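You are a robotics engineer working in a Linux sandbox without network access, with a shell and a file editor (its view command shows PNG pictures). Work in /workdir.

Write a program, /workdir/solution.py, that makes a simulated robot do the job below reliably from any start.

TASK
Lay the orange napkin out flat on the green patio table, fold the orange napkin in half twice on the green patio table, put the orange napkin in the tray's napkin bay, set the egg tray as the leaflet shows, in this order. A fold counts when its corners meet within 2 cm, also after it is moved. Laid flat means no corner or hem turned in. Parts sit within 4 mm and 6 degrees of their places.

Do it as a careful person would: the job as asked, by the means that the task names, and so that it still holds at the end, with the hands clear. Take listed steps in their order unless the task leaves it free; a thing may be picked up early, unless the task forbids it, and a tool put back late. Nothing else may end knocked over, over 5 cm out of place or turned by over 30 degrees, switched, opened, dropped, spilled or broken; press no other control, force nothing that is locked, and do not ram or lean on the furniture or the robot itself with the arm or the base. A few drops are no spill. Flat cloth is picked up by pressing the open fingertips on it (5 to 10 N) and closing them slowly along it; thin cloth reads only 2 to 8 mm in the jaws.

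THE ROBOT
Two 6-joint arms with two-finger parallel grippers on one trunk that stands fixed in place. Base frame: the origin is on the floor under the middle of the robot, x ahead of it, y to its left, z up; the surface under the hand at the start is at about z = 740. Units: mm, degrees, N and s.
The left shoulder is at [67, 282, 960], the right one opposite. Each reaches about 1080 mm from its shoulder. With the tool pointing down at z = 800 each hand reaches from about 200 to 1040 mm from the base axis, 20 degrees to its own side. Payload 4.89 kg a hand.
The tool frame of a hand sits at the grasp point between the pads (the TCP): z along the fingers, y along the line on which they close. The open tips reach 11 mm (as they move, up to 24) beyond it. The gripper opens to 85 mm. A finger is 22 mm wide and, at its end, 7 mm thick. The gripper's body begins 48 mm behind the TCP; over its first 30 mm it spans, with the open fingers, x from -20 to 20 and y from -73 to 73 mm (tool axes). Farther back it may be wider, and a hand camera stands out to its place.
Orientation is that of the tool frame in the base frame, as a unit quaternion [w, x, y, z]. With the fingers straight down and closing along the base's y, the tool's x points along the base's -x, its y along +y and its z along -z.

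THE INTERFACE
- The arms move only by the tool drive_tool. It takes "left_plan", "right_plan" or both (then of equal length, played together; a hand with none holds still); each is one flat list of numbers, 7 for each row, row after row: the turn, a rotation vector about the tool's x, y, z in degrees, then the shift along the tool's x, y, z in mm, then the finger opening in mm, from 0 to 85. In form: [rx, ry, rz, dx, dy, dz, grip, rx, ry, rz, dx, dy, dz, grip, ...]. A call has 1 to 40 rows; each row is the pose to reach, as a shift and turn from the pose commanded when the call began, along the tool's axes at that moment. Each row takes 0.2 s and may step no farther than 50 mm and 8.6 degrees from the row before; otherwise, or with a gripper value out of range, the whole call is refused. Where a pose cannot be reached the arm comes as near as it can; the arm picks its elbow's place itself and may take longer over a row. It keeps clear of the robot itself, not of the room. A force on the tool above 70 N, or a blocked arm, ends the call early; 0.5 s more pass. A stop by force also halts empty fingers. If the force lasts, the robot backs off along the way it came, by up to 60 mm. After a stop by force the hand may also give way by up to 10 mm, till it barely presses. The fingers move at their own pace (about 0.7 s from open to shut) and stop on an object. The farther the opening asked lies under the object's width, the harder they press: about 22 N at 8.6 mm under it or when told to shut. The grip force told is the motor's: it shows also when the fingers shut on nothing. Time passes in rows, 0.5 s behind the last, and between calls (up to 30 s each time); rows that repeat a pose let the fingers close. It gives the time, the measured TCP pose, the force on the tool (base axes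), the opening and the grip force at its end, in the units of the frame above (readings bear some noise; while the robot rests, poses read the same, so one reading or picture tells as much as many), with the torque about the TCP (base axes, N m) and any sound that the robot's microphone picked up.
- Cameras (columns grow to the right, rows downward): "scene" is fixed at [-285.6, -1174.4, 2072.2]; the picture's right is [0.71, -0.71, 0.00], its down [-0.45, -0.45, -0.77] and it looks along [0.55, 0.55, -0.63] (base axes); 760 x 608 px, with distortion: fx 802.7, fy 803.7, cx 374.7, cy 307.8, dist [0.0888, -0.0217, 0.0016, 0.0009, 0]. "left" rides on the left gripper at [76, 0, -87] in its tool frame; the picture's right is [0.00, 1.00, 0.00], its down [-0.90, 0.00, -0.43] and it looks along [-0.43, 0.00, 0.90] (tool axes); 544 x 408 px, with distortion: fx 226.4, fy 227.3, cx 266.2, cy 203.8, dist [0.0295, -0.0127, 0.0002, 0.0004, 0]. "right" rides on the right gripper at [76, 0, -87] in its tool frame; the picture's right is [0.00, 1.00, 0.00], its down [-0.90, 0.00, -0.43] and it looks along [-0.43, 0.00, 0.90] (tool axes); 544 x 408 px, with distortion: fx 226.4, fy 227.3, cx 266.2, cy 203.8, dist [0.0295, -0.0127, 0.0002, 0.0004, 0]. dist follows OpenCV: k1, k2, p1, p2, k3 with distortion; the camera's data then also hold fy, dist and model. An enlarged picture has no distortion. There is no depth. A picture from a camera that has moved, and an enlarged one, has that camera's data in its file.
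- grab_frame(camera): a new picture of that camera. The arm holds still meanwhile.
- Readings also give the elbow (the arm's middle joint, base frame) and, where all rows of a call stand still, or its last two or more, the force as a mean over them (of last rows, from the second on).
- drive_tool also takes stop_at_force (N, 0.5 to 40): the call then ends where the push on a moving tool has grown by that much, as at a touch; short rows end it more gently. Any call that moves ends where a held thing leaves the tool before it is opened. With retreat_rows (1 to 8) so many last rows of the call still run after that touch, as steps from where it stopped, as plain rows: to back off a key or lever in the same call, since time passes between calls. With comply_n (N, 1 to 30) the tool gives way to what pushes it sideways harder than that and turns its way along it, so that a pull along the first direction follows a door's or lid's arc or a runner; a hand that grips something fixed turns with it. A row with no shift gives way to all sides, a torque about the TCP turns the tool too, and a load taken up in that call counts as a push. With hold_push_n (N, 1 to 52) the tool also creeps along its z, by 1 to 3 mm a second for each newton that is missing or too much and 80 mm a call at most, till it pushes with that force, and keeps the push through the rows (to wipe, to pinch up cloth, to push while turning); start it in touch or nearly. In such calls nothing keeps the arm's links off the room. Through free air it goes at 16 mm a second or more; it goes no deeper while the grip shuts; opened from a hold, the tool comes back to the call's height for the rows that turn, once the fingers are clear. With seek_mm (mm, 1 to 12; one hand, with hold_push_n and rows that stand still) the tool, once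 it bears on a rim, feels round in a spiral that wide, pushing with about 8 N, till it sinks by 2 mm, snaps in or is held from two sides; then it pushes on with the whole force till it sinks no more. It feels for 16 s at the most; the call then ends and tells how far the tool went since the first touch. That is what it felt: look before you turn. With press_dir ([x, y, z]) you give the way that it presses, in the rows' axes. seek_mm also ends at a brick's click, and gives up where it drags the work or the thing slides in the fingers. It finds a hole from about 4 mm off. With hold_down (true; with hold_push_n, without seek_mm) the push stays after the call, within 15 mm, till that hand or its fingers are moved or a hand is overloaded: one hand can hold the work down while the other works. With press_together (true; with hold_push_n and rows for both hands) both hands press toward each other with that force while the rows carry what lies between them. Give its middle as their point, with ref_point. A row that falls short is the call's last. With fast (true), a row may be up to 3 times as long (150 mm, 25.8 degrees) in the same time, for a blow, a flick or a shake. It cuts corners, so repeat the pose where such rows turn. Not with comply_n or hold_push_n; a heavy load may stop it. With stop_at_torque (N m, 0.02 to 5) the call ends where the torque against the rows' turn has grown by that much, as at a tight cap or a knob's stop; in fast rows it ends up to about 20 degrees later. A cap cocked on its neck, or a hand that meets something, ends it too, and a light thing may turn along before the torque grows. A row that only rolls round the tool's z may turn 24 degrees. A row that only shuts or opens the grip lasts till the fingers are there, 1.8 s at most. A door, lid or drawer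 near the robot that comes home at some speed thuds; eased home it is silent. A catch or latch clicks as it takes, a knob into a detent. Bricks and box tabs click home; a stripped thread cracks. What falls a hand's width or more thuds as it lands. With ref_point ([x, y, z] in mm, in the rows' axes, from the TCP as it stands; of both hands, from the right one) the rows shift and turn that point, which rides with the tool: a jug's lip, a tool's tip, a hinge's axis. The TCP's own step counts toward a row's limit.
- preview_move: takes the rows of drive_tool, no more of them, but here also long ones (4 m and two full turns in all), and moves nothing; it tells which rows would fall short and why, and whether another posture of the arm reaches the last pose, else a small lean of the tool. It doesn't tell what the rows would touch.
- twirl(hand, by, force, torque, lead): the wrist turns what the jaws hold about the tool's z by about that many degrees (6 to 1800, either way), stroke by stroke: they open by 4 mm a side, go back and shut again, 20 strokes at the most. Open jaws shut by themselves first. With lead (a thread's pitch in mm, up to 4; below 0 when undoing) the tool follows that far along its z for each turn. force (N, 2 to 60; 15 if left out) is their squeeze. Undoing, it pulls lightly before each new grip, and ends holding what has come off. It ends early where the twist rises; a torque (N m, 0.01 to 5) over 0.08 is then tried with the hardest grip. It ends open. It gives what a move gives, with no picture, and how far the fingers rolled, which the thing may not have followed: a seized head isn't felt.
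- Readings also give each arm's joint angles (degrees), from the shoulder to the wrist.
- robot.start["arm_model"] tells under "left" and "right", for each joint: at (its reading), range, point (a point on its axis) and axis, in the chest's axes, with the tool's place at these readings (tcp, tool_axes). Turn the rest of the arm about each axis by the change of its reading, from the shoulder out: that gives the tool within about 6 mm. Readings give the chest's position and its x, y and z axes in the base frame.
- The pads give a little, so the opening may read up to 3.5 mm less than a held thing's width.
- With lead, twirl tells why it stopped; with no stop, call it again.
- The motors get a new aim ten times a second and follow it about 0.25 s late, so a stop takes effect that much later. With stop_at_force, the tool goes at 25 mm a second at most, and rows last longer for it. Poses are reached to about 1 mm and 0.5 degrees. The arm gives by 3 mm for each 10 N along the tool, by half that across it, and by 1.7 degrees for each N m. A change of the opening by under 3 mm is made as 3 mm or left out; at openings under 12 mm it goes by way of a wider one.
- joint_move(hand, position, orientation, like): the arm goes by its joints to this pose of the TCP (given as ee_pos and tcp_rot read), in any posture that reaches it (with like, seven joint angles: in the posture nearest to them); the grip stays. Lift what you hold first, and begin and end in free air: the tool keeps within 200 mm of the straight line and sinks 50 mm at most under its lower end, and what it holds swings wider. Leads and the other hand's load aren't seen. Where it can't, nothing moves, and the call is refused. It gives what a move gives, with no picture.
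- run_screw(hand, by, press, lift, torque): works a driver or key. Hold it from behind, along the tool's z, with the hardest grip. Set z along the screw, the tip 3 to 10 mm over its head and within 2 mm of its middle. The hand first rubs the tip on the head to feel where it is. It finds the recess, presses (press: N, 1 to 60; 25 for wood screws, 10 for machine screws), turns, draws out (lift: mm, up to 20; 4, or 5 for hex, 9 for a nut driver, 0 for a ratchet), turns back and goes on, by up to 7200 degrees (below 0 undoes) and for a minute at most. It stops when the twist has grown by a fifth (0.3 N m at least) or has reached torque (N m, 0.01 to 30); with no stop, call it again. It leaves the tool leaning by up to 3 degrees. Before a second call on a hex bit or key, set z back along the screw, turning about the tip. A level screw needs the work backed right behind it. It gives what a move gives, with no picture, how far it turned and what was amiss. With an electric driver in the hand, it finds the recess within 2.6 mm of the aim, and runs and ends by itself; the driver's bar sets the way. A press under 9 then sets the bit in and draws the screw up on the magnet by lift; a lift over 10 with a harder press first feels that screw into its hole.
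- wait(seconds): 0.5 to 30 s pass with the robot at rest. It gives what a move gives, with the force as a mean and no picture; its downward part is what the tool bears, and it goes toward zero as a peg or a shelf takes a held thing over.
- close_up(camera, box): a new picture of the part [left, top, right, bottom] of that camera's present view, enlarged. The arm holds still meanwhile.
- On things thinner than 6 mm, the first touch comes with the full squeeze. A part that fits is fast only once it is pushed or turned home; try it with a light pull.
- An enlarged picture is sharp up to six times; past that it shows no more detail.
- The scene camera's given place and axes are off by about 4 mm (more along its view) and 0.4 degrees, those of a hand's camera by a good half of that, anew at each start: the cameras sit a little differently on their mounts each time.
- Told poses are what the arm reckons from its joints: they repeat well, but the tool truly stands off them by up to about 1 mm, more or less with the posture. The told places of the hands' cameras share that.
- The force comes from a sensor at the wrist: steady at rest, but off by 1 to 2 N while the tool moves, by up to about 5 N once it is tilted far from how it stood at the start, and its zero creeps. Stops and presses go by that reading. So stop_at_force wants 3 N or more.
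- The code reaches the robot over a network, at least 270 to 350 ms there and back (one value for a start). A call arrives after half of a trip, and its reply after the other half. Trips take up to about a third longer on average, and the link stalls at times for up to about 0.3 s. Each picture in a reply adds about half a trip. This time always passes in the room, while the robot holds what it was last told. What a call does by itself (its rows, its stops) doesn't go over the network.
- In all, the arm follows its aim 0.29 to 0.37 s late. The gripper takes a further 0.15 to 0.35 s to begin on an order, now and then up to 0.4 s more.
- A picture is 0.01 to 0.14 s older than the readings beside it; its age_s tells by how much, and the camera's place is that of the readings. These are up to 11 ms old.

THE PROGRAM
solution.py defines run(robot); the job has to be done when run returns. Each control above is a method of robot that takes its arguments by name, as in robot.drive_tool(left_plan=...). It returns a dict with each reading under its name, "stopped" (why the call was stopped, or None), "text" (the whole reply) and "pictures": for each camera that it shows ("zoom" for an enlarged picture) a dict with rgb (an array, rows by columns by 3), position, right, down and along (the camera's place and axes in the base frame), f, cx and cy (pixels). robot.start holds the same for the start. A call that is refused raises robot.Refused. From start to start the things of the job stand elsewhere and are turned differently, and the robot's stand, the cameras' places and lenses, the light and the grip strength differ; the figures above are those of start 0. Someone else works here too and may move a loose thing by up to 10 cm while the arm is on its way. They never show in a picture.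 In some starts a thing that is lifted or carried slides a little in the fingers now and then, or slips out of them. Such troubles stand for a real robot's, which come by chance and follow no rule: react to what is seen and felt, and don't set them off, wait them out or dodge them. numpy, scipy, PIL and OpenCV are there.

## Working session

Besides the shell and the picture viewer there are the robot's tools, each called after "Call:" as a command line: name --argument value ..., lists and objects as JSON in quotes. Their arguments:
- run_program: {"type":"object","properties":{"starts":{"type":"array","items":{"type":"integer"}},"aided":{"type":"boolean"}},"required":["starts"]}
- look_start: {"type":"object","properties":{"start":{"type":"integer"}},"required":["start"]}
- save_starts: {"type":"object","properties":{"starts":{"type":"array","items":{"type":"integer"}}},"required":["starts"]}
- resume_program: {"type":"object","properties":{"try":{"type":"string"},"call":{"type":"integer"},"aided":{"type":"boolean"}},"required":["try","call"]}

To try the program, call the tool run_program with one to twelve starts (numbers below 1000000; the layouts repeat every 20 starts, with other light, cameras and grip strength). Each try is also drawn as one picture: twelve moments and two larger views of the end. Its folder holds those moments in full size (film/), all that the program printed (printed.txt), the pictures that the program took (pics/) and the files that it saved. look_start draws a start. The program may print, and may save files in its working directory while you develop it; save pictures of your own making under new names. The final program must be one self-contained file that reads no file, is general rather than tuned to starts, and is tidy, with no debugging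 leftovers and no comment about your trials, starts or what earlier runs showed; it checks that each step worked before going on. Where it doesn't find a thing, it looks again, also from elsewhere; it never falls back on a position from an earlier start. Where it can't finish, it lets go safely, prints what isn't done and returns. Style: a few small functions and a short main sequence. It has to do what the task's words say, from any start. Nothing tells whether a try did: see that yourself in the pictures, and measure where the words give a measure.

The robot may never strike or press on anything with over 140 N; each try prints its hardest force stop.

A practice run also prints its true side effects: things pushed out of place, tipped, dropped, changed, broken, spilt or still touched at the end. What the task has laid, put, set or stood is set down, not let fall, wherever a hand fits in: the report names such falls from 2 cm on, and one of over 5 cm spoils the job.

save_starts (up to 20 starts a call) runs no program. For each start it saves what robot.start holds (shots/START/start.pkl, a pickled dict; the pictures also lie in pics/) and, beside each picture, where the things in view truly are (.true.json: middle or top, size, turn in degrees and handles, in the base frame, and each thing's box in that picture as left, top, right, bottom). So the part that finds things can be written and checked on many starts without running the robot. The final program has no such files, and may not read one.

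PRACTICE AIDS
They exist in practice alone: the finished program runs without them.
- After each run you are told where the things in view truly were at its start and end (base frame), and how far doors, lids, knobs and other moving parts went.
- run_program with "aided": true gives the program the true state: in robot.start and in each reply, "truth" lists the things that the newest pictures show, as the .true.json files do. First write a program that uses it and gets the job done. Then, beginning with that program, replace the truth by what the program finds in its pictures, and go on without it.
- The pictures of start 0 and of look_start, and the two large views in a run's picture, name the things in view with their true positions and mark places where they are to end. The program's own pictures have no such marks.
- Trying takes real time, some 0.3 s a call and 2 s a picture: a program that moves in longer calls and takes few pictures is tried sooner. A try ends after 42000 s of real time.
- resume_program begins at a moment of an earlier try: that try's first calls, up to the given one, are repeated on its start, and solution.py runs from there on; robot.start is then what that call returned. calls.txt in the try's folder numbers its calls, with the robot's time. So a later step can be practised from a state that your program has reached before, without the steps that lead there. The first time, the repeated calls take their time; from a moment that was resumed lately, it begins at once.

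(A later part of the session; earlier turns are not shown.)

```bash
cd /workdir && cat src/e_parts.py
```

```text
# ---------------------------------------------------------------- the parts

class Kind:
    """A round part: its profile, where it is gripped, how far the tips go past that, its width there, its tilts at rest."""

    def __init__(self, colour, profile, grip, past, width, tilts):
        self.colour, self.grip, self.past, self.width, self.tilts = colour, grip, past, width, tilts
        self.height = profile[-1][0]
        self.points = np.array([at(radius * direction(turn), z - grip) for z, radius in profile for turn in range(0, 360, 9)])

    def tilted(self, lean):
        """Its surface points, from the gripping point, when its top leans by a level vector in degrees."""
        return Rotation.from_rotvec(at(across(lean), 0), degrees=True).apply(self.points)

    def rise(self, tilt):
        """How high its gripping point is when it rests so tilted."""
        return -self.tilted((tilt, 0))[:, 2].min()

    def body(self, xy, floor, tilt=0.0, toward=0.0):
        return self.tilted(tilt * direction(toward)) + at(xy, floor + self.rise(tilt))


EGG = [(28 * (1 - c), 21.2 * s * (1 + 0.15 * c) * (1 + 0.065 * c * c)) for c, s in map(direction, range(0, 181, 10))]
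POT = [(0, 15), (35, 15), (46, 12), (52, 7), (54, 2)]
LID = [(0, 17), (7, 23), (11, 23), (32, 7)]
KINDS = {
    "cup": Kind("blue", [(0, 19), (37, 23), (44, 23)], 39, 10, 46, (0, 84)),
    "egg": Kind("pale", EGG, 24, 6, 43, (0, 103)),
    "honey": Kind("ochre", [(0, 22), (44, 22)], 32, 12, 44, (0, 90)),
    "lid": Kind("ochre", LID, 26, 7, 15, (0,)),
    "salt": Kind("pale", POT, 32, 12, 30, (0, 90)),
    "pepper": Kind("dark", [(z, 0.9 * radius) for z, radius in POT], 32, 12, 30, (0, 90)),
}
UPSET = {  # the same parts after a fall: cup and pot on their mouths, the lid on its rim and knob
    "cup": Kind("blue", [(0, 23), (7, 23), (44, 19)], 36, 10, 38, (0,)),
    "honey": Kind("ochre", [(0, 22), (44, 22)], 32, 12, 44, (0,)),
    "lid": Kind("ochre", LID, 9, 7, 46, (128,)),
}
YAWS = range(-90, 91, 15)
HOLES = {"left": (-72, 69, 20), "right": (-72, -69, 20), "middle": (-78, 0, 23), "front left": (-134, 40, 16), "front right": (-134, -40, 16)}
LEAFLET = [  # part, hole, height of its foot over the tray's floor, yaw of the hand
    ("cup", "left", 0, 0), ("cup", "right", 0, 0), ("egg", "left", 34, 0), ("egg", "right", 34, 0),
    ("honey", "middle", 0, 90), ("lid", "middle", 37, 90), ("salt", "front left", 0, 0), ("pepper", "front right", 0, 0),
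]


def rests(colour, turn, hollow):
    """How a part of this colour may rest along an outline. A lying honey pot's ends look alike: the left one counts as its top."""
    for name, kind in (*KINDS.items(), *UPSET.items()):
        for tilt in kind.tilts if kind.colour == colour else ():
            if tilt:
                yield from ((name, kind, tilt, turn % 90 + 90 * k) for k in range(2 if name == "honey" else 4))
            elif colour != "ochre" or hollow == (kind is KINDS["honey"]):
                yield name, kind, 0, 0


def identify(view, thing):
    """Find a thing again in a close view and tell its kind and pose. Gives whether it showed well and in the middle."""
    (z, least, test), floor = COLOURS[thing.colour], thing.floor
    plan = Map(view, thing.xy - 70, thing.xy + 70, z, 0.7)
    outlines = [o for o in plan.pieces(morph(morph(test(plan), cv2.MORPH_OPEN, 7), cv2.MORPH_CLOSE, 7), least) if box_of(o)[2] < 85]
    thing.name = None
    if not outlines:
        return False
    outline = min(outlines, key=lambda o: dist(o.mean(0), thing.xy) - area(o) ** 0.5 / 2)
    blob, (middle, _, _, turn) = plan.filled(outline), box_of(outline)
    thing.xy, off = middle, dist(middle, thing.xy)
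    if off > 16:
        return False

    def shadow(points):
        return cv2.convexHull(onto(view, points, z).astype(np.float32))[:, 0].astype(float)
    guesses, hollow = [], np.percentile(plan.light[np.linalg.norm(plan.xy - middle, axis=2) < 14], 30) < -0.4
    for name, kind, tilt, toward in rests(thing.colour, turn, hollow):
        xy = 2 * middle - box_of(shadow(kind.body(middle, floor, tilt, toward)))[0]
        mask = plan.filled(shadow(kind.body(xy, floor, tilt, toward)))
        guesses.append(((mask & blob).sum() / (mask | blob).sum() + 0.05 * (tilt == 0), name, kind, tilt, (*xy, floor, toward)))
    best = 0.75
    for overlap, name, kind, tilt, start in sorted(guesses, key=lambda guess: -guess[0])[:3]:
        values, share = fit(view, lambda v: kind.body(v[:2], v[2], tilt, v[3]), start, (4, 2, 1.2))
        score = overlap + share - abs(values[2] - floor) / 100
        log('   guess', name + '^' * (kind is not KINDS[name]), tilt, rnd(values, 1), round(overlap, 2), round(share, 2), round(score, 2))
        if score > best:
            best, thing.name, thing.kind, thing.tilt, thing.xy, thing.toward = score, name, kind, tilt, values[:2], values[3]
    return thing.name is not None


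def best_grasp(site, hand, thing, xy, yaws=YAWS):
    """The yaw and forward lean of the hand that reach a point and leave the fingers most room."""
    def merit(grasp):
        yaw, lean = grasp
        room = min(site.room(xy + out * direction(yaw + 90), thing) for out in (-48, -34, 34, 48))
        return min(room, 30) - abs(yaw) / 30 - lean / 2 + 5 * min(0, spare_reach(hand, at(xy, 830), tool(yaw, lean, yaw)) - 15)
    return max(itertools.product(yaws, (0, 14, 26)), key=merit)


def look_yaw(site, hand, xy, wanted):
    """A yaw near the wanted one at which a hand that looks down at a point is in reach and short of the leaflet."""
    def cost(yaw):
        tcp = at(xy + 76 * direction(yaw), LOOK_Z)
        return abs(yaw - wanted) / 15 + max(0, tcp[0] - site.front - 435) + max(0, 15 - spare_reach(hand, tcp))
    return min(range(-135, 136, 15), key=cost)


def examine(arms, site, hand, thing, yaw=None):
    """Look at a thing from above, following it if it isn't quite there. Gives its place if it is a part."""
    for _ in range(3):
        before, thing.floor = thing.xy, INSERT_Z - 6 if site.tray.covers(thing.xy) else TABLE_Z
        view = look_down(arms, hand, before, look_yaw(site, hand, before, best_grasp(site, hand, thing, before)[0]) if yaw is None else yaw)
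        if identify(view, thing):
            return thing.xy
        if dist(before, thing.xy) < 8:
            break
    return None


def hand_for(xy):
    return LEFT if xy[1] > -200 and spare_reach(LEFT, at(xy, 830)) > 80 else RIGHT


def find_part(arms, site, name):
    """A loose part of this kind, just measured by the hand that is to take it."""
    for looker, shift in ((None, None), (RIGHT, (0, 0)), (LEFT, (0, 0)), (RIGHT, (70, -150)), (LEFT, (70, 150)), (RIGHT, (-60, 130))):
        if looker:
            site.survey(arms, looker, shift)
        loose = [t for t in site.things if t.colour == KINDS[name].colour and not t.placed and t.name in (name, None)]
        for thing in sorted(loose, key=lambda t: (t.name is None, t.likeness.get(name, 0) < 0, -t.xy[1])):
            hand = hand_for(thing.xy)
            if examine(arms, site, hand, thing) is None:
                site.things.remove(thing)
                break
            if thing.name == name:
                return hand, thing
    raise Unfinished(f"the {name} is not to be seen")


def hold_pose(kind, point, yaw, lean=0.0, back=0.0, grip=None):
    rotation = tool(yaw, lean, yaw)
    return by_tip(point + (kind.past - back) * rotation.apply(UP), rotation, grip, kind.width)


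def withdraw(arms, hand, opening):
    """Open the fingers, draw them back along their length and rise."""
    arms.go(hand, grip=opening)
    clear = arms.position(hand) - 45 * arms.rotation(hand).apply(UP)
    arms.move({hand: (clear, None, None)}, {hand: (at(clear, LOOK_Z), None, None)}, step=30)


def gripped(arms, hand, kind):
    return abs(arms.width(hand) - kind.width + 1.5) < 4.5


def pick(arms, hand, thing, yaw, lean=0.0):
    kind = thing.kind
    point, opening = at(thing.xy, thing.floor + kind.rise(thing.tilt)), kind.width + 18
    above = hold_pose(kind, point, yaw, lean, 45, opening)
    arms.move({hand: (at(above[0], max(above[0][2], LOOK_Z - 15)), above[1], opening)}, {hand: above}, step=30)
    arms.move(*({hand: hold_pose(kind, point, yaw, lean, back)} for back in (40, 0)), step=5, stop_at_force=5)
    blocked = arms.position(hand)[2] > hold_pose(kind, point, yaw, lean)[0][2] + 8
    if not blocked:
        arms.go(hand, grip=max(kind.width - 10, 0))
    if blocked or not gripped(arms, hand, kind):
        withdraw(arms, hand, opening)
        return False
    return True


def carry(arms, site, hand, thing, point, yaw, lean=0.0):
    """Take the held part over whatever is in the way to just above a point. Gives whether it is still held."""
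    kind, start = thing.kind, arms.position(hand)
    end, rotation, _ = hold_pose(kind, point + 18 * UP, yaw, lean)
    way, blend = np.linspace(start, end, int(dist(start, end) / 27) + 2), Arms.blend(arms.rotation(hand), rotation)[0]
    heights = maximum_filter1d([site.highest(xy, thing) + kind.grip + 30 for xy in way], 3, mode="nearest")
    heights[-2:] = np.maximum(heights[-2:], end[2])
    stops = [(at(xy, z), blend(share), None) for xy, z, share in zip(way, heights, np.linspace(0, 1, len(way)))]
    arms.move(*({hand: stop} for stop in stops + [(end, None, None)]), step=28)
    return gripped(arms, hand, kind)


def lower(arms, hand, kind, point, yaw, lean=0.0, beyond=1.0):
    """Lower the held part till it touches or is there. Gives how far above the point it stopped."""
    end, rotation, _ = hold_pose(kind, point, yaw, lean)
    arms.move(*({hand: (at(end, z), rotation, None)} for z in (arms.position(hand)[2] - 1, end[2] - beyond)), step=1.7, stop_at_force=3)
    return arms.position(hand)[2] - end[2]


def put_down(arms, site, hand, thing, spot, tilt, yaw, lean):
    """Set the held part on a spot of the table."""
    kind = thing.kind
    point = at(spot, TABLE_Z + kind.rise(tilt))
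    if carry(arms, site, hand, thing, point, yaw, lean):
        lower(arms, hand, kind, point, yaw, lean, 1 if thing.floor == TABLE_Z else 8)
        thing.xy = spot
    withdraw(arms, hand, kind.width + 16)


def shift_part(arms, site, hand, thing, spot):
    """Move a part to a spot of the table. One that lies is laid with its top to the left."""
    yaw, lean = best_grasp(site, hand, thing, thing.xy, [(thing.toward + 90) % 180 - 90] if thing.tilt else YAWS)
    if thing.tilt:
        end_yaw = wrapped(90 + yaw - thing.toward)
    else:
        end_yaw = yaw if lean else best_grasp(site, hand, thing, spot)[0]
    if pick(arms, hand, thing, yaw, lean):
        put_down(arms, site, hand, thing, spot, thing.tilt, end_yaw, lean)


def stand_up(arms, site, thing):
    """Stand up a part that lies with its top to the left. What a quarter turn leaves leaning tips onto its foot by itself."""
    turn = min(thing.tilt, 90)
    if pick(arms, LEFT, thing, wrapped(thing.toward + 180), 31):
        put_down(arms, site, LEFT, thing, thing.xy, thing.tilt - turn, 90, 31 - turn)


def lay_down(arms, site, thing):
    """Lay a part that stands on its mouth down, with its top to the left."""
    if pick(arms, LEFT, thing, 90, -59):
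        put_down(arms, site, LEFT, thing, thing.xy + [-15, 25], 90, 90, 31)


def clear_lane(arms, site):
    """Move the parts that stand in the napkin's way to the right end of the table."""
    def aside(xy):
        return site.lane - 570 < xy[1] < site.lane - 315 and spare_reach(RIGHT, at(xy, 830)) > 30
    strangers, calibrated = [], False
    for _ in range(14):
        site.survey(arms, RIGHT)
        close = [t for t in site.things if -290 < t.xy[1] - site.lane < 200 and all(dist(t.xy, xy) > 25 for xy in strangers)]
        if not calibrated and site.things:
            mark = min(site.things, key=lambda t: dist(t.xy, arm_base(RIGHT)) + 500 * (t.colour != "blue"))
            calibrated = calibrate(arms, RIGHT, lambda yaw: examine(arms, site, RIGHT, mark, yaw))
        if not close:
            return
        for thing in sorted(close, key=lambda t: t.xy[1]):
            noted = thing.xy
            if examine(arms, site, RIGHT, thing) is None:
                strangers.append(noted)
                break
            shift_part(arms, site, RIGHT, thing, site.free_spot(thing, thing.xy, 62, aside))
    raise Unfinished("there is no room for the napkin")


def upright(thing):
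    return thing.kind is KINDS[thing.name] and not thing.tilt


def handy_spot(site, thing):
    """A roomy spot in the middle of the table, which both hands reach."""
    def between(xy):
        return hand_for(xy) == LEFT and spare_reach(RIGHT, at(xy, 830)) > 30
    return site.free_spot(thing, np.array([site.front + 130, site.lane - 50]), 80 if upright(thing) else 110, between)


def fetch(arms, site, name):
    """Find a part and make it ready for the left hand: in its reach and, unless it is an egg, upright."""
    for _ in range(10):
        hand, thing = find_part(arms, site, name)
        askew = thing.tilt and abs(wrapped(thing.toward - 90)) > 30
        hemmed_in = not upright(thing) and site.room(thing.xy, thing) < 90
        if hand == RIGHT or askew or hemmed_in or site.tray.covers(thing.xy):
            shift_part(arms, site, hand, thing, handy_spot(site, thing))
        elif upright(thing) or name == "egg":
            return thing
        else:
            (stand_up if thing.tilt else lay_down)(arms, site, thing)
    raise Unfinished(f"the {name} could not be picked up")


def see_hole(arms, site, hole, yaw):
    """The exact place of an empty hole, by the edges of its mouth and of its floor, or None."""
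    *offset, radius = HOLES[hole]
    xy, score = site.tray.spot(offset), 0
    view = look_down(arms, LEFT, xy, yaw)
    for z in (INSERT_Z, TRAY_FLOOR_Z):
        plan = Map(view, xy - 40, xy + 40, z, 0.2)
        image = np.dstack([plan.red, plan.blue, 0.4 * plan.light])
        for turn in range(0, 360, 5):
            inner, outer = (np.round(140 + r * direction(turn) / 0.2).astype(int) for r in (radius - 0.5, radius + 0.5))
            step = image[inner[0]:, inner[1]:][:121, :121] - image[outer[0]:, outer[1]:][:121, :121]
            score = score + np.minimum(np.linalg.norm(step, axis=2), 0.15)
    found = plan.xy[140:261, 140:261].reshape(-1, 2)[cv2.GaussianBlur(score, (0, 0), 1).argmax()]
    log('   hole', hole, rnd(found, 1), rnd(found - site.tray.middle, 1), round(score.max() / np.median(score), 1))
    if score.max() < 2.6 * np.median(score):
        return None
    site.tray = Tray(found, heading(site.tray.axes[0]), offset)
    return found


def calibrate_left(arms, site):
    for _ in range(3):
        if calibrate(arms, LEFT, lambda yaw: see_hole(arms, site, "middle", yaw)):
            return
        site.tray = find_tray(arms)[0]
    raise Unfinished("the tray's holes are not to be seen")


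def see_placed(arms, name, xy, foot, yaw):
    """The exact place of a part that should stand upright at this place and height, or None."""
    view = look_down(arms, LEFT, xy, yaw)
    values, share = fit(view, lambda v: KINDS[name].body(v[:2], v[2]), (*xy, foot), (4, 2, 1.2))
    log('   placed', name, rnd(values, 1), rnd(values - [*xy, foot], 1), share)
    coloured = COLOURS[KINDS[name].colour][2](Map(view, xy - 8, xy + 8, foot + 35)).mean() > 0.3
    return values[:2] if coloured and share > 0.35 and dist(values, xy) < 4 and abs(values[2] - foot) < 21 else None


def see_lean(arms, egg):
    """Measure from two sides how an egg leans in its cup. Gives whether it is there."""
    kind, mount = KINDS["egg"], arms.mount[LEFT]
    point, lean = at(egg.xy, egg.floor + kind.grip), egg.tilt * direction(egg.toward)
    for yaw in (90, 0):
        rotation, side = tool(yaw, 20, yaw), direction(yaw + 90)
        arms.go(LEFT, point - rotation.apply(mount["position"] + 210 * mount["along"]), rotation, OPEN)
        view = arms.picture(LEFT, box_points(egg.xy - 55, egg.xy + 55, point[2]))
        values, share = fit(view, lambda v: kind.tilted(lean + v[3] * side) + v[:3], (*point, 0), (5, 3, 1.5, 1.2))
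        log('   lean', yaw, rnd(values - [*point, 0], 1), share)
        if share < 0.45 or dist(values, point) > 12:
            return False
        lean = lean + values[3] * side
    egg.tilt, egg.toward = np.linalg.norm(lean), heading(lean)
    return True


def straighten(arms, egg):
    """Turn an egg in its cup, grip by grip, till it stands straight. Gives whether it does."""
    kind = KINDS["egg"]
    for _ in range(6):
        if not see_lean(arms, egg):
            return False
        if egg.tilt < 3.5:
            return True
        yaw = (egg.toward + 90) % 180 - 90
        half = min(egg.tilt / 2, 26) * round(direction(yaw) @ direction(egg.toward))
        if pick(arms, LEFT, egg, yaw, -half):
            point = at(egg.xy, egg.floor + kind.grip)
            arms.move(*({LEFT: hold_pose(kind, point + 10 * UP, yaw, lean)} for lean in (-half, half)), step=10)
            lower(arms, LEFT, kind, point, yaw, half, 2)
            withdraw(arms, LEFT, kind.width + 12)
            egg.tilt -= 2 * abs(half)
    return False


def seat(arms, kind, point, yaw, lean):
    """Lower the held part home; where it meets a rim, lift it and try a little aside. Gives whether it went in."""
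    for shift in [(0, 0)] + [1.3 * direction(turn) for turn in (0, 180, 120, 300, 240, 60)]:
        arms.go(LEFT, *hold_pose(kind, point + at(shift, 16), yaw, lean))
        short = lower(arms, LEFT, kind, point + at(shift, 0), yaw, lean)
        log('   lower', round(short, 1), rnd(arms.position(LEFT)[:2] - point[:2], 1))
        if short < 5:
            return True
    return False


def set_part(arms, site, name, hole, rise, yaw, under):
    """Set one part into its hole, or onto the part that is in that hole. Gives the part."""
    kind, foot = KINDS[name], TRAY_FLOOR_Z + rise
    for _ in range(6):
        thing = fetch(arms, site, name)
        xy = see_placed(arms, under.name, site.tray.spot(HOLES[hole][:2]), TRAY_FLOOR_Z, yaw) if under else see_hole(arms, site, hole, yaw)
        if xy is None:
            site.tray = find_tray(arms)[0]
            continue
        grasp, lean = ((thing.toward, -38), 26) if thing.tilt else (best_grasp(site, LEFT, thing, thing.xy)[:1], 0)
        point = at(xy, foot + kind.grip)
        if not pick(arms, LEFT, thing, *grasp):
            continue
        if not (carry(arms, site, LEFT, thing, point, yaw, lean) and seat(arms, kind, point, yaw, lean)):
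            put_down(arms, site, LEFT, thing, handy_spot(site, thing), thing.tilt, grasp[0], -38 if thing.tilt else 0)
            continue
        withdraw(arms, LEFT, kind.width + 12)
        thing.xy, thing.floor, thing.tilt, thing.toward = xy, foot, max(thing.tilt - 64, 0), yaw
        if straighten(arms, thing) if name == "egg" else see_placed(arms, name, xy, foot, yaw) is not None:
            thing.placed, thing.top = True, foot + kind.height
            return thing
    raise Unfinished(f"the {name} is not in its place")


def set_tray(arms, site):
    site.survey(arms, RIGHT)
    holes = {}
    for name, hole, rise, yaw in LEAFLET:
        holes[hole] = set_part(arms, site, name, hole, rise, yaw, holes.get(hole))
```

```bash
cd /workdir && cat src/a_base.py
```

```text
"""Lay the napkin flat, fold it twice, put it in the tray's bay and set the egg tray."""
import itertools
import math

import cv2
import numpy as np
from scipy.ndimage import maximum_filter1d
from scipy.optimize import least_squares
from scipy.spatial.transform import Rotation

LEFT, RIGHT = "left", "right"
HANDS = (LEFT, RIGHT)
SIDE = {LEFT: 1, RIGHT: -1}
OTHER = {LEFT: RIGHT, RIGHT: LEFT}
TABLE_Z = 740.0
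OPEN = 85.0
CRAMPED = 640.0  # with more reach than this to spare, an arm is folded up as far as it goes
UP = np.array([0.0, 0.0, 1.0])
EDGE_SAMPLES = 90


class Unfinished(Exception):
    """A step of the job could not be done."""


# ---------------------------------------------------------------- geometry

def unit(v):
    return np.asarray(v, float) / max(np.linalg.norm(v), 1e-9)


def heading(v):
    return math.degrees(math.atan2(v[1], v[0]))


def direction(degrees):
    return np.array([math.cos(math.radians(degrees)), math.sin(math.radians(degrees))])


def across(v):
    return np.array([-v[1], v[0]])


def at(xy, z):
    return np.insert(np.asarray(xy, float)[..., :2], 2, z, axis=-1)


def dist(a, b):
    return float(np.linalg.norm(np.asarray(a, float)[:2] - np.asarray(b, float)[:2]))


def tool(yaw=0.0, lean=0.0, toward=0.0):
    """Fingers down, then leaning their tips toward a heading. At yaw 0 they close along y, with the camera behind."""
    tilt = Rotation.from_rotvec(at(lean * direction(toward - 90), 0), degrees=True)
    return tilt * Rotation.from_euler("z", yaw, degrees=True) * Rotation.from_quat([0, 1, 0, 0])


def leaning(yaw, lean):
    """The same, with the lean as a level vector in degrees."""
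    return tool(yaw, float(np.linalg.norm(lean)), heading(lean))


def wrapped(degrees):
    return (degrees + 180) % 360 - 180


def closing_yaw(line, near):
    """The yaw nearest to `near` at which the fingers close along `line`."""
    return (heading(line) - near) % 180 - 90 + near


def tip_length(opening):
    """How far the fingertips stand beyond the TCP."""
    return math.sqrt(57.15 ** 2 - (opening / 2 - 5.5) ** 2) - 32.5


def by_tip(tip, rotation, grip=None, opening=0.0):
    """The pose that brings the fingertips to a point."""
    return tip - tip_length(opening) * rotation.apply(UP), rotation, grip


def arm_base(hand):
    return np.array([60.0, 420.0 * SIDE[hand], 960.0])


def spare_reach(hand, position, rotation=None):
    """By how many mm the arm could stretch beyond this pose."""
    fingers = -UP if rotation is None else rotation.apply(UP)
    wrist = np.asarray(position, float) - 242 * fingers - arm_base(hand)
    radius = max(np.linalg.norm(wrist[:2]), 140.0)
    out = at(direction(heading(wrist) + SIDE[hand] * math.degrees(math.asin(130 / radius))), 0)
    forward = unit(np.cross(np.cross(out, UP), fingers))
    return 812 - math.hypot((wrist - 100 * forward) @ out, (wrist - 100 * forward)[2])


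# ---------------------------------------------------------------- motion

class Arms:
    """Moves the hands through poses in the base frame and keeps the newest readings."""

    def __init__(self, robot):
        self.robot = robot
        self.reading = robot.start
        self.grip = {h: 0.0 if self.reading[h + "_grasp_force"] > 3 else min(OPEN, self.width(h)) for h in HANDS}
        self.mount = {h: mount_of(robot.start, h) for h in HANDS}
        self.mount_error = {h: np.zeros(3) for h in HANDS}
        self.green = {h: table_colour(robot.start["pictures"][h]["rgb"]) for h in HANDS}

    def position(self, hand):
        return np.array(self.reading[hand + "_ee_pos"], float)

    def rotation(self, hand):
        return Rotation.from_quat(np.roll(self.reading[hand + "_tcp_rot"], -1))

    def width(self, hand):
        return self.reading[hand + "_width"]

    def holds(self, hand):
        return self.grip[hand] < self.width(hand) - 1.0 and self.reading[hand + "_grasp_force"] > 1.0

    def move(self, *stops, step=45.0, rest=0, **options):
        """Go through stops {hand: (position, rotation, grip)}, None keeping a value. Tells why it stopped early."""
        hands = [h for h in HANDS if any(h in stop for stop in stops)]
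        now = {h: (self.position(h), self.rotation(h), self.grip[h]) for h in hands}
        rows = {h: [] for h in hands}
        for stop in stops:
            aim = {h: [old if new is None else new for new, old in zip(stop.get(h, now[h]), now[h])] for h in hands}
            turn = {h: self.blend(now[h][1], aim[h][1]) for h in hands}
            count = math.ceil(max(max(np.linalg.norm(aim[h][0] - now[h][0]) / step, turn[h][1] / 7.5, 1) for h in hands))
            for h, k in itertools.product(hands, range(1, count + 1)):
                a = k / count
                rows[h].append((now[h][0] + a * (aim[h][0] - now[h][0]), turn[h][0](a), now[h][2] + a * (aim[h][2] - now[h][2])))
            now = aim
        return self.play({h: r + r[-1:] * rest for h, r in rows.items()}, **options)

    @staticmethod
    def blend(start, end):
        """A blend of two orientations whose yaw never passes the wrist's end stop, and its length in degrees."""
        def split(rotation):
            lean = Rotation.align_vectors([rotation.apply(UP)], [-UP])[0]
            return np.array([*lean.as_rotvec(degrees=True)[:2], heading(-(lean.inv() * rotation).apply([1, 0, 0]))])
        a, b = split(start), split(end)

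        def blend(t):
            x, y, yaw = a + t * (b - a)
            return Rotation.from_rotvec([x, y, 0], degrees=True) * tool(yaw)
        steps = [(blend(t / 8).inv() * blend((t + 1) / 8)).magnitude() for t in range(8)]
        return blend, math.degrees(8 * max(steps))

    def play(self, rows, **options):
        """Drive the rows {hand: [(position, rotation, grip), ...]} as they are."""
        for first in range(0, len(next(iter(rows.values()))), 40):
            plans = {}
            for hand, poses in rows.items():
                origin, back = self.position(hand), self.rotation(hand).inv()
                if first and np.linalg.norm(poses[first - 1][0] - origin) > 4:
                    return "fell short"
                plans[hand + "_plan"] = [float(v) for p, r, g in poses[first:first + 40]
                                         for v in (*(back * r).as_rotvec(degrees=True), *back.apply(p - origin), np.clip(g, 0, OPEN))]
            self.reading = self.robot.drive_tool(**plans, **options)
            for hand in rows:
                self.grip[hand] = plans[hand + "_plan"][-1]
            if self.reading["stopped"]:
                return self.reading["stopped"]
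        return None

    def go(self, hand, position=None, rotation=None, grip=None, **options):
        return self.move({hand: (position, rotation, grip)}, **options)

    def bring(self, hand, pose):
        """Move one hand to a pose while the other makes way."""
        return self.move({hand: pose, OTHER[hand]: park_pose(OTHER[hand])})

    def picture(self, hand, points=None):
        """A picture from a hand's camera, enlarged round the points if any are given."""
        rotation = self.rotation(hand)
        if points is None:
            view = self.robot.grab_frame(camera=hand)["pictures"][hand]
        else:
            size = np.array(self.mount[hand]["rgb"].shape[1::-1])
            pixels = project(self.mount[hand], rotation.inv().apply(points - self.position(hand)))
            low, high = np.clip(pixels.min(0), 0, size - 20), np.clip(pixels.max(0), 20, size)
            view = self.robot.close_up(camera=hand, box=[int(v) for v in (*low, *np.maximum(high, low + 20))])["pictures"]["zoom"]
        return {**view, "position": view["position"] - rotation.apply(self.mount_error[hand]), "green": self.green[hand]}


# ---------------------------------------------------------------- pictures

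def mount_of(reading, hand):
    """A hand camera's data in the frame of its tool."""
    view = reading["pictures"][hand]
    back = Rotation.from_quat(np.roll(reading[hand + "_tcp_rot"], -1)).inv()
    axes = {key: back.apply(np.array(view[key])) for key in ("right", "down", "along")}
    return {**view, **axes, "position": back.apply(view["position"] - np.array(reading[hand + "_ee_pos"]))}


def project(view, points):
    """The pixels at which points of the base frame show."""
    offset = np.asarray(points, float) - view["position"]
    depth = np.maximum(offset @ view["along"], 1.0)
    x, y = np.clip(offset @ view["right"] / depth, -1.7, 1.7), np.clip(offset @ view["down"] / depth, -1.7, 1.7)
    if view.get("dist") is not None:
        k1, k2, p1, p2, k3 = view["dist"]
        r = x * x + y * y
        gain = 1 + r * (k1 + r * (k2 + r * k3))
        x, y = x * gain + 2 * p1 * x * y + p2 * (r + 2 * x * x), y * gain + p1 * (r + 2 * y * y) + 2 * p2 * x * y
    return np.stack([view["f"] * x + view["cx"], view.get("fy", view["f"]) * y + view["cy"]], -1)


def onto(view, points, z):
    """Where the lines of sight to points cross a level plane."""
    rays = points - view["position"]
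    return view["position"][:2] + rays[..., :2] * (z - view["position"][2]) / rays[..., 2:]


def shades(rgb):
    """Red over green, blue over green and green itself, as logarithms."""
    red, green, blue = np.moveaxis(np.log(cv2.GaussianBlur(rgb.astype(np.float32), (0, 0), 0.7) + 4), -1, 0)
    return np.dstack([red - green, blue - green, green])


def table_colour(rgb):
    """The shades of the green table in a picture, which take in the camera's colour cast."""
    pixels = shades(rgb).reshape(-1, 3)
    return np.median(pixels[(pixels[:, 0] < -0.07) & (pixels[:, 1] < 0.05) & (pixels[:, 2] > 3.8)], axis=0)


class Map:
    """A picture laid onto a level plane, rows along x and columns along y, its shades measured from the table's."""

    def __init__(self, view, low, high, z=TABLE_Z, cell=1.0):
        self.low, self.cell = np.array(low[:2], float), cell
        self.xy = np.stack(np.meshgrid(*(np.arange(low[i], high[i], cell) for i in (0, 1)), indexing="ij"), -1)
        pixels = project(view, np.dstack([self.xy, np.full(self.xy.shape[:2], z)])).astype(np.float32)
        self.seen = ((pixels > 1) & (pixels < np.array(view["rgb"].shape[1::-1]) - 2)).all(-1)
        self.red, self.blue, self.light = np.moveaxis(cv2.remap(shades(view["rgb"]), pixels, None, cv2.INTER_LINEAR) - view["green"], -1, 0)
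        self.table = self.seen & (np.hypot(self.red, self.blue) < 0.12)
        if self.table.mean() > 0.1:
            self.light -= np.median(self.light[self.table])

    def outline(self, mask):
        contours = cv2.findContours(mask.astype(np.uint8), cv2.RETR_EXTERNAL, cv2.CHAIN_APPROX_NONE)[0]
        return self.low + self.cell * max(contours, key=cv2.contourArea)[:, 0, ::-1]

    def filled(self, outline):
        cells = np.round(16 * (outline - self.low)[:, ::-1] / self.cell).astype(np.int32)
        return cv2.fillPoly(np.zeros(self.seen.shape, np.uint8), [cells], 1, shift=4) > 0

    def blobs(self, mask, least):
        """The outlines of the mask's pieces that cover at least so many square millimetres."""
        contours = cv2.findContours((mask & self.seen).astype(np.uint8), cv2.RETR_EXTERNAL, cv2.CHAIN_APPROX_NONE)[0]
        return [self.low + self.cell * c[::-1, 0, ::-1] for c in contours if cv2.contourArea(c) * self.cell ** 2 > least]

    def pieces(self, mask, neck):
        """The outlines of the mask's pieces. What is too long for one thing is cut apart at ever wider necks."""
        size = int(neck / self.cell) | 1
        for outline in self.blobs(mask, 170):
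            cores = self.blobs(morph(self.filled(outline), cv2.MORPH_ERODE, size), 4) if box_of(outline)[2] > 70 and neck < 36 else []
            parts = [morph(self.filled(core), cv2.MORPH_DILATE, size) for core in cores]
            yield from [piece for part in parts for piece in self.pieces(part, neck + 8)] or [outline]


def area(outline):
    return cv2.contourArea(outline.astype(np.float32))


def box_of(outline):
    """The middle of the smallest rectangle round an outline, its short and long side, and the long side's heading."""
    middle, (first, second), turn = cv2.minAreaRect(outline.astype(np.float32))
    return np.array(middle), min(first, second), max(first, second), turn + (90 if second > first else 0)


def morph(mask, operation, size):
    disc = cv2.getStructuringElement(cv2.MORPH_ELLIPSE, (size, size))
    return cv2.morphologyEx(mask.astype(np.uint8), operation, disc) > 0


def look_pose(arms, hand, target, height, yaw=0.0):
    """A pose in reach from which the camera has the target in the part of its view that the fingers leave free."""
    mount = arms.mount[hand]
    free = unit(mount["along"] - 0.3 * mount["down"])
    upright = tool(yaw, math.degrees(math.atan2(free[0], free[2])), yaw)
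    for pull in range(0, 400, 20):
        eye = at(target[:2] + pull * unit(arm_base(hand)[:2] - target[:2]), target[2] + height)
        rotation = Rotation.align_vectors([unit(target - eye)], [upright.apply(free)])[0] * upright
        position = eye - rotation.apply(mount["position"])
        if spare_reach(hand, position, rotation) > 20:
            break
    return position, rotation, OPEN


def park_pose(hand):
    return np.array([430.0, 480.0 * SIDE[hand], 1060.0]), tool(), OPEN


def box_points(low, high, z=TABLE_Z):
    return np.array([[x, y, z] for x in (low[0], high[0]) for y in (low[1], high[1])])


def hull_of(view, points):
    """The corners of a convex body's outline in a picture, with the outward normals and lengths of its sides."""
    pixels = project(view, points)
    corners = pixels[cv2.convexHull(pixels.astype(np.float32), returnPoints=False)[:, 0]]
    sides = np.roll(corners, -1, 0) - corners
    lengths = np.linalg.norm(sides, axis=1)
    return corners, sides[:, ::-1] * [1, -1] / np.maximum(lengths, 1e-9)[:, None], lengths


def edges_near(view, image, points, span):
    """The sharpest changes of colour within a span of pixels of a convex body's outline, all round it."""
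    corners, normals, lengths = hull_of(view, points)
    run = np.r_[0, lengths.cumsum()]
    places = np.linspace(0, run[-1], EDGE_SAMPLES, endpoint=False)
    spots = np.stack([np.interp(places, run, np.r_[c, c[0]]) for c in corners.T], -1)
    offsets = np.arange(-span - 1, span + 1.01, 0.25)[:, None]
    lines = spots[:, None] + offsets * normals[np.searchsorted(run, places, "right") - 1, None]
    colours = cv2.remap(image, lines.astype(np.float32), None, cv2.INTER_CUBIC, borderMode=cv2.BORDER_REPLICATE)
    steps = np.linalg.norm(colours[:, 8:] - colours[:, :-8], axis=2)
    best = (steps * np.linspace(1, 2, steps.shape[1])).argmax(1)
    return lines[np.arange(len(lines)), best + 4][(steps.max(1) > 5) & (best > 0) & (best < steps.shape[1] - 1)]


def fit(view, body, start, spans):
    """The values for which body(values) has its outline on the picture's edges, and the share of the outline that has."""
    image = cv2.GaussianBlur(view["rgb"].astype(np.float32), (0, 0), 1.2)
    values = start = np.array(start, float)
    scale = view["f"] / np.linalg.norm(body(values).mean(0) - view["position"])
    for span in spans:
        edges = edges_near(view, image, body(values), span * scale)

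        def misses(trial):
            corners, normals, _ = hull_of(view, body(trial))
            return np.r_[((edges[:, None] - corners) * normals).sum(-1).max(1) / scale, 0.05 * (trial - start)]
        result = least_squares(misses, values, bounds=(start - 28, start + 28), loss="cauchy", f_scale=0.2 * span, max_nfev=12)
        values = result.x
    return values, np.sum(np.abs(result.fun[:len(edges)]) < 0.4 * spans[-1]) / EDGE_SAMPLES
```

```bash
cd /workdir && cat src/b_site.py src/f_main.py src/dev.py e19.py t23.py
```

```text
# ---------------------------------------------------------------- the table and the tray

TRAY_HALF, BAY_HALF = np.array([173.0, 112.0]), 103.0
TRAY_RIM_Z, INSERT_Z, TRAY_FLOOR_Z = 766.0, 758.0, 746.0
LOOK_Z = 890.0
COLOURS = {  # the height at which a colour mostly shows, the least width of a part of it, and its test
    "blue": (782, 26, lambda m: m.blue - m.red > 0.25),
    "pale": (776, 24, lambda m: (m.red > 0.08) & (m.red < 0.33) & (m.blue > 0.0) & (m.light > -0.03)),
    "dark": (786, 14, lambda m: (m.red > 0.09) & (m.red < 0.3) & (m.blue > 0.06) & (m.light < -0.08)),
    "ochre": (768, 26, lambda m: (m.red - m.blue > 0.4) & (m.red < 0.6) & (m.blue < -0.12)
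              | (m.red > 0.12) & (m.red < 0.4) & (m.blue < -0.02) & (m.light > 0.12) | (m.red > 0.3) & (m.light < -0.9)),
}


class Tray:
    """The tray's middle and axes: the first points from the holes to the bay, the second to the left."""

    def __init__(self, point, turn, offset):
        self.axes = np.array([direction(turn), direction(turn + 90)])
        self.middle = point - np.asarray(offset) @ self.axes
        self.bay = self.spot((61, 0))

    def spot(self, offset):
        return self.middle + np.asarray(offset) @ self.axes

    def covers(self, xy, margin=0):
        return (np.abs((xy - self.middle) @ self.axes.T) < TRAY_HALF + margin).all(-1)


class Thing:
    """Something small that stands about, as far as an overview tells."""

    def __init__(self, colour, xy):
        self.colour, self.xy, self.floor, self.top = colour, xy, TABLE_Z, TABLE_Z + 57
        self.name, self.kind, self.placed, self.likeness = None, None, False, {}


class Site:
    """What is known of the table: its front edge, the tray, the lane and the spot for the napkin, and the things beside it."""

    def __init__(self, arms):
        self.things = []
        self.tray, self.front = find_tray(arms)
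        self.lane = self.tray.middle[1] - 328
        self.spread = np.array([0.88 * self.front + 246, self.lane])

    def survey(self, arms, hand, shift=(0, 0)):
        """Look over one hand's part of the table and note anew what stands there."""
        low, high = np.array([[-20, -640], [520, 230]] if hand == RIGHT else [[-20, -330], [520, 600]]) + [self.front, self.lane]
        target = np.array([self.front + 225, self.lane + (-260 if hand == RIGHT else 160)]) + shift
        arms.bring(hand, look_pose(arms, hand, at(target, TABLE_Z), 560))
        self.note(arms.picture(hand, box_points((low[0], target[1] - 340), (high[0], target[1] + 340))), low, high)

    def note(self, view, low, high):
        self.things = [thing for thing in self.things if thing.placed]
        self.ground = Map(view, low, high, cell=2.0)
        free = morph(self.ground.table, cv2.MORPH_CLOSE, 5)
        for thing, outline in things_in(view, low, high, self.tray):
            if all(dist(thing.xy, other.xy) > 30 for other in self.things if other.placed):
                self.things.append(thing)
                free |= morph(self.ground.filled(outline), cv2.MORPH_DILATE, 13) & ~self.tray.covers(self.ground.xy)
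        self.distance = 2 * cv2.distanceTransform(np.pad(morph(free, cv2.MORPH_CLOSE, 5), 1).astype(np.uint8), cv2.DIST_L2, 5)[1:-1, 1:-1]

    def room(self, xy, but=None):
        """How far a point of the table is from whatever else is there."""
        row, column = np.clip((xy - self.ground.low) / 2, 0, np.array(self.distance.shape) - 1).astype(int)
        return min([self.distance[row, column]] + [dist(xy, thing.xy) - 24 for thing in self.things if thing is not but])

    def highest(self, xy, but):
        """The top of the highest thing near a point."""
        return max([TRAY_RIM_Z] + [thing.top for thing in self.things if thing is not but and dist(xy, thing.xy) < 95])

    def free_spot(self, thing, near, room, allowed):
        """The allowed spot with so much room that lies nearest to a point; failing that, a tighter one."""
        spots = [xy for xy in self.ground.xy[::7, ::7].reshape(-1, 2) if allowed(xy)]
        if not spots:
            raise Unfinished("there is no room on the table")
        return min(spots, key=lambda xy: dist(xy, near) + 25 * max(0, room - self.room(xy, thing)))


def things_in(view, low, high, tray):
    """The small coloured things that a view shows on the table or in the tray, each with its outline on the table."""
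    for colour, (z, least, test) in COLOURS.items():
        plan = Map(view, low, high, z, 1.5)
        over_table, bare = onto(view, at(plan.xy, z), TABLE_Z)[..., 0] > low[0] + 26, plan.table | (plan.red - plan.blue > 0.85) & (colour != "ochre")
        for outline in plan.pieces(morph(test(plan), cv2.MORPH_OPEN, 5), least):
            middle, short, long, _ = box_of(outline)
            if long > 85 or short < least or not low[0] + 32 < middle[0] < high[0] - 42:
                continue
            inside = plan.filled(outline)
            ring = morph(inside, cv2.MORPH_DILATE, 15) & ~morph(inside, cv2.MORPH_DILATE, 7) & over_table
            if bare[ring].sum() > max(0.45 * ring.sum(), 100) or (tray.covers(middle, -10) and colour != "ochre"):
                thing, hollow = Thing(colour, middle), (plan.light[inside] < -0.7).mean()
                thing.likeness = {"egg": short - 37, "salt": 37 - short, "honey": hollow - 0.05, "lid": 0.05 - hollow}
                yield thing, onto(view, at(outline, z), TABLE_Z)


def tray_in(view):
    """The tray, found by its dark insert, or None."""
    plan = Map(view, (200, -150), (1100, 750), INSERT_Z, 1.5)
    insert = morph((plan.red > 0.28) & (plan.blue > -0.07) & (plan.light < 0.05), cv2.MORPH_OPEN, 3)
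    for outline in plan.blobs(morph(insert, cv2.MORPH_CLOSE, 3), 11000):
        middle, short, long, turn = box_of(outline)
        if abs(short - 122) < 22 and abs(long - 206) < 22:
            return Tray(middle, turn % 180 - 90, (-103, 0))
    return None


def find_tray(arms):
    """The tray, from afar and then from near by, and the x of the table's front edge."""
    for target in ((530, 320), (700, 320), (480, 200), (620, 480)):
        arms.bring(LEFT, look_pose(arms, LEFT, at(target, TABLE_Z), 580))
        tray = tray_in(arms.picture(LEFT))
        if tray:
            arms.go(LEFT, *look_pose(arms, LEFT, at(tray.spot((-130, 0)), TABLE_Z), 360))
            view = arms.picture(LEFT)
            tray = tray_in(view) or tray
            ground = Map(view, tray.middle - [400, 330], tray.middle - [150, 120])
            rows = morph(ground.table, cv2.MORPH_CLOSE, 9).mean(1) > 0.3
            return tray, ground.xy[np.flatnonzero(~rows).max(initial=0), 0, 0] + 4
    raise Unfinished("the tray is not to be seen")


def feel_front(arms, site):
    """Note where exactly the table's front edge is, by a light touch with the side of the shut fingers."""
    def pose(back, height):
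        return {RIGHT: by_tip(np.array([site.front - back, site.lane - 100, TABLE_Z + height]), tool(), 0)}
    arms.move({**pose(26, 160), LEFT: park_pose(LEFT)}, pose(26, -14))
    if arms.move(pose(0, -14), step=2, stop_at_force=3):
        log('   front', site.front, arms.position(RIGHT)[0] + 11)
        site.front = arms.position(RIGHT)[0] + 11
    arms.move(pose(26, -14), pose(26, 160), {RIGHT: park_pose(RIGHT)})


def look_down(arms, hand, xy, yaw):
    """An enlarged picture from straight above a point, or from as nearly above it as the arm reaches."""
    rotation = tool(yaw)
    position = at(xy - rotation.apply(arms.mount[hand]["position"] - arms.mount_error[hand])[:2], LOOK_Z)
    while spare_reach(hand, position) < 12:
        position -= 10 * at(unit((position - arm_base(hand))[:2]), 0)
    arms.bring(hand, (position, rotation, None if arms.holds(hand) else OPEN))
    return arms.picture(hand, box_points(xy - 55, xy + 55, TABLE_Z + 35))


def calibrate(arms, hand, measure):
    """Measure one spot with the hand turned both ways: half the difference is the camera's offset on its mount."""
    first, second = measure(90), measure(-90)
    if first is None or second is None or dist(first, second) > 16:
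        return False
    arms.mount_error[hand] += tool(90).inv().apply(at((first - second) / 2, 0))
    return True


# ---------------------------------------------------------------- the job

def leave(arms, site):
    """Set down whatever is still held and take the hands away."""
    for hand in HANDS:
        if arms.holds(hand) and arms.width(hand) > 10:
            arms.go(hand, at(arms.position(hand), TABLE_Z + 20), step=4, stop_at_force=3)
            withdraw(arms, hand, arms.width(hand) + 15)
    if site:
        let_go(arms, site)
    arms.move({h: park_pose(h) for h in HANDS})


def run(robot):
    arms, site, undone = Arms(robot), None, ["fold the napkin and put it in the bay", "set the egg tray"]
    try:
        site = Site(arms)
        calibrate_left(arms, site)
        clear_lane(arms, site)
        feel_front(arms, site)
        stow_napkin(arms, site)
        undone.pop(0)
        set_tray(arms, site)
    except (Unfinished, robot.Refused) as trouble:
        print(f"Not done: {'; '.join(undone)} ({trouble})")
    leave(arms, site)


# ================= DEV
import time as _t, pickle as _pk
_LOG = open('log.txt', 'a')
def log(*a): print(*a, file=_LOG, flush=True)
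def truth(rep, name): return [t for t in rep.get('truth', []) if t['name'] == name]
def rnd(v, n=0): return np.round(np.array(v, float), n).tolist() if n else np.round(np.array(v, float)).astype(int).tolist()
class Spy:
    def __init__(s, r):
        s.r = r; s.start = dict(r.start); s.Refused = r.Refused; s.n = 0; s.limit = 1e9; s.t0 = _t.time(); s.last_truth = r.start; s.now = r.start
        if 'left_ee_pos' not in s.start: s.start.update({k: v for k, v in s.wait(seconds=0.5).items() if k != 'pictures'})
        if not all(c in (s.start.get('pictures') or {}) for c in ('left', 'right', 'scene')):
            pics = {}; tr = []
            for c in ('left', 'right', 'scene'):
                rep = s.grab_frame(camera=c); pics[c] = rep['pictures'][c]; tr += rep.get('truth') or []
            s.start['pictures'] = pics; s.start['truth'] = tr
    def __getattr__(s, name):
        def call(**kw):
            if _t.time() - s.t0 > s.limit: s.limit = 1e9; raise Unfinished('dev time limit')
            rep = getattr(s.r, name)(**kw); s.n += 1
            import sys
            f = sys._getframe(1); names = []
            while f and len(names) < 2:
                if f.f_code.co_name not in ('play', 'move', 'go', 'picture', 'wrap', '<lambda>'): names.append(f.f_code.co_name)
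                f = f.f_back
            if 'time' in rep:
                s.now = rep
                hs = [h for h in HANDS if h + '_plan' in kw] or HANDS
                log(f"#{s.n} {names[0]} t={rep['time']} r={_t.time()-s.t0:.0f}", *[f"{h[0].upper()}{rnd(rep[h+'_ee_pos'],1)} F{rnd(rep[h+'_contact_force'],1)} w{rep[h+'_width']} g{rep[h+'_grasp_force']}" for h in hs], ('STOP ' + rep['stopped'][:100].replace('the force on the tool changed by as much as was asked','touch').split('; the comm')[0].split('; the c')[0]) if rep['stopped'] else '',
                    *([str(rnd(truth(rep, 'orange napkin')[0]['own_corners']))] if truth(rep, 'orange napkin') and names[0] not in ('bring', 'release', 'withdraw', 'pick', 'carry', 'lower', 'seat', 'see_lean') else []), *([f"M{rnd(rep[h+'_moment'],2)}" for h in hs] if names[0] == 'pinch' else []),
                    *[l[:200] for l in rep['text'].split('\n') if not any(l.startswith(k) for k in ('time', 'left_', 'right_', 'chest', 'left joints', 'right joints', 'stopped'))])
            else:
                nap = truth(rep, 'orange napkin'); s.last_truth = rep
                log(f"#{s.n} {names[0]} {name}", *([rnd(nap[0]['own_corners']), nap[0]['lies_open'], nap[0]['top_z']] if nap else []))
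                for k, p in rep['pictures'].items():
                    near = [(t['name'], rnd(t['centre']), t.get('tilt'), t.get('yaw')) for t in rep.get('truth') or [] if 'tilt' in t and dist(t['centre'], p['position']) < 60]
                    if near and p['position'][2] < 1050: log('   TRUE', *near)
                    d = {a: b for a, b in p.items() if a != 'rgb'}; d['truth'] = rep.get('truth'); d['who'] = names; d['green'] = table_colour(s.start['pictures'][kw['camera']]['rgb']) if 'green' not in s.start and kw['camera'] in (s.start.get('pictures') or {}) else None; d['cam'] = kw.get('camera'); d['tcp'] = {h: (s.now[h + '_ee_pos'], s.now[h + '_tcp_rot']) for h in HANDS}
                    d['png'] = cv2.imencode('.png', np.ascontiguousarray(p['rgb'][..., ::-1]))[1].tobytes()
                    _pk.dump(d, open(f'v{s.n:03d}.pkl', 'wb'))
            return rep
        return call
def true_T(rep):
    for name, key, off in (('green patio table', 'top', (0, 0)), ('egg tray', 'centre', (-142, 338)), ("tray's napkin bay", 'top', (-81, 338))):
        if truth(rep, name): return np.array([*(np.array(truth(rep, name)[0][key][:2]) - off), 740.0])
# parts stress test: the napkin is dumped in the bay, parts are let fall in some carries
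import random
_carry, _fetch = carry, fetch
DROPS = {}
def carry(arms, site, hand, thing, point, yaw, lean=0.0):
    if DROPS.get('on') and DROPS.get(thing.name, 0) < DROPS['most'].get(thing.name, 1) and dist(point, arms.position(hand)) > 40 and RNG.random() < 0.55:
        DROPS[thing.name] = DROPS.get(thing.name, 0) + 1
        move = arms.move
        def cut(*stops, **kw):
            arms.move = move; g = arms.grip[hand]; k = RNG.choice([0, 1, 1, 2])
            st = [dict(s) for s in stops[:k + 5]]
            for s in st[k + 1:]: s[hand] = (*s[hand][:2], g + 22)
            log('   DROP', thing.name, k)
            move(*st, **kw); move({hand: (None, None, g)}, rest=3)
        arms.move = cut
    return _carry(arms, site, hand, thing, point, yaw, lean)
def fetch(arms, site, name):
    thing = _fetch(arms, site, name)
    if name == 'honey' and DROPS.pop('flip', 0):
        log('   FLIP'); lay_down(arms, site, thing); thing = _fetch(arms, site, name)
    return thing
def run(robot):
    global RNG
    robot=Spy(robot); arms=Arms(robot); site=None
    RNG = random.Random(int(abs(arms.position(LEFT)).sum() * 10) + int(robot.start['pictures']['left']['rgb'].sum()))
    try:
        site=Site(arms); calibrate_left(arms,site); clear_lane(arms,site)
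        missed=[]
        for _ in range(6):
            sheet=see_bay(arms,site)
            if site.tray.covers(sheet.middle): break
            if take_corner(arms,site,sheet.outline,None,missed):
                b=site.tray.bay
                arms.move({LEFT:(arms.position(LEFT)+400*UP,None,None)},{LEFT:(at(b+[10,0],1190),None,None)},step=30,rest=4)
                arms.move({LEFT:(at(b+[20,0],1000),None,None)},{LEFT:(at(b+[50,0],800),None,None)},step=20)
            let_go(arms,site)
        robot.limit=5000; DROPS.update(on=1, most={'cup':2,'egg':1}, flip=RNG.random()<0.5)
        set_tray(arms,site); print('done',DROPS)
    except Unfinished as e: log('UNFINISHED',e); print(e,DROPS)
    robot.limit=1e9; leave(arms,site)
"""replay identify on the recorded close views and compare with the truth"""
exec(open('/workdir/vw.py').read()); src('b_site','c_cloth','d_fold','e_parts')
import os,collections
from multiprocessing import Pool
N={'egg cup':'cup','boiled egg':'egg','honey pot':'honey','honey pot lid':'lid','salt pot':'salt','pepper pot':'pepper'}
def one(d):
    st=int(d.split('start')[1]); out=[]; T=trueT(st); tray=Tray(T[:2]+np.array([-142,338]),0,(0,0))
    for l in open(d+'/log.txt'):
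        if l.startswith('#'): n=int(l.split()[0][1:])
        if l.startswith('#') and 'look_down close_up' in l:
            v=loadv(f'{d}/v{n:03d}.pkl')
            if v['who'][1]!='examine': continue
            if v['green'] is None: v['green']=green_of(st,v['cam'])
            ts=[t for t in v['truth'] if t['name'] in N and dist(t['centre'],v['position'])<16]
            if not ts: continue
            t=ts[0]; name=N[t['name']]; th=Thing(KINDS[name].colour,np.array(t['centre'][:2],float)); th.floor=752 if tray.covers(th.xy) else 740
            G=[]; globals()['log']=lambda *a: G.append(a)
            ok=identify(v,th); sc=sorted([g[-1] for g in G],reverse=True)+[0,0]
            out.append((name,int(t['tilt']/10+.5)*10,(th.name+'^'*(th.kind is not KINDS[th.name]),th.tilt) if ok else None,sc[0],sc[0]-sc[1],f'{d[5:]}:{n}',round(th.toward) if ok else 0))
    return out
if __name__=='__main__':
    R=collections.defaultdict(list)
    for o in Pool(4).map(one,[d for d in sys.argv[1:] if os.path.exists(d+'/log.txt')]):
        for r in o: R[r[:3]].append(r[3:])
    for k in sorted(R,key=str): a=R[k]; print(k,len(a),'score>=',min(x[0] for x in a),'lead>= %.2f'%min(x[1] for x in a),*([f'{x[2]}({x[3]})' for x in a][:14] if len(a)<3 or k[1]==130 else []))
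```

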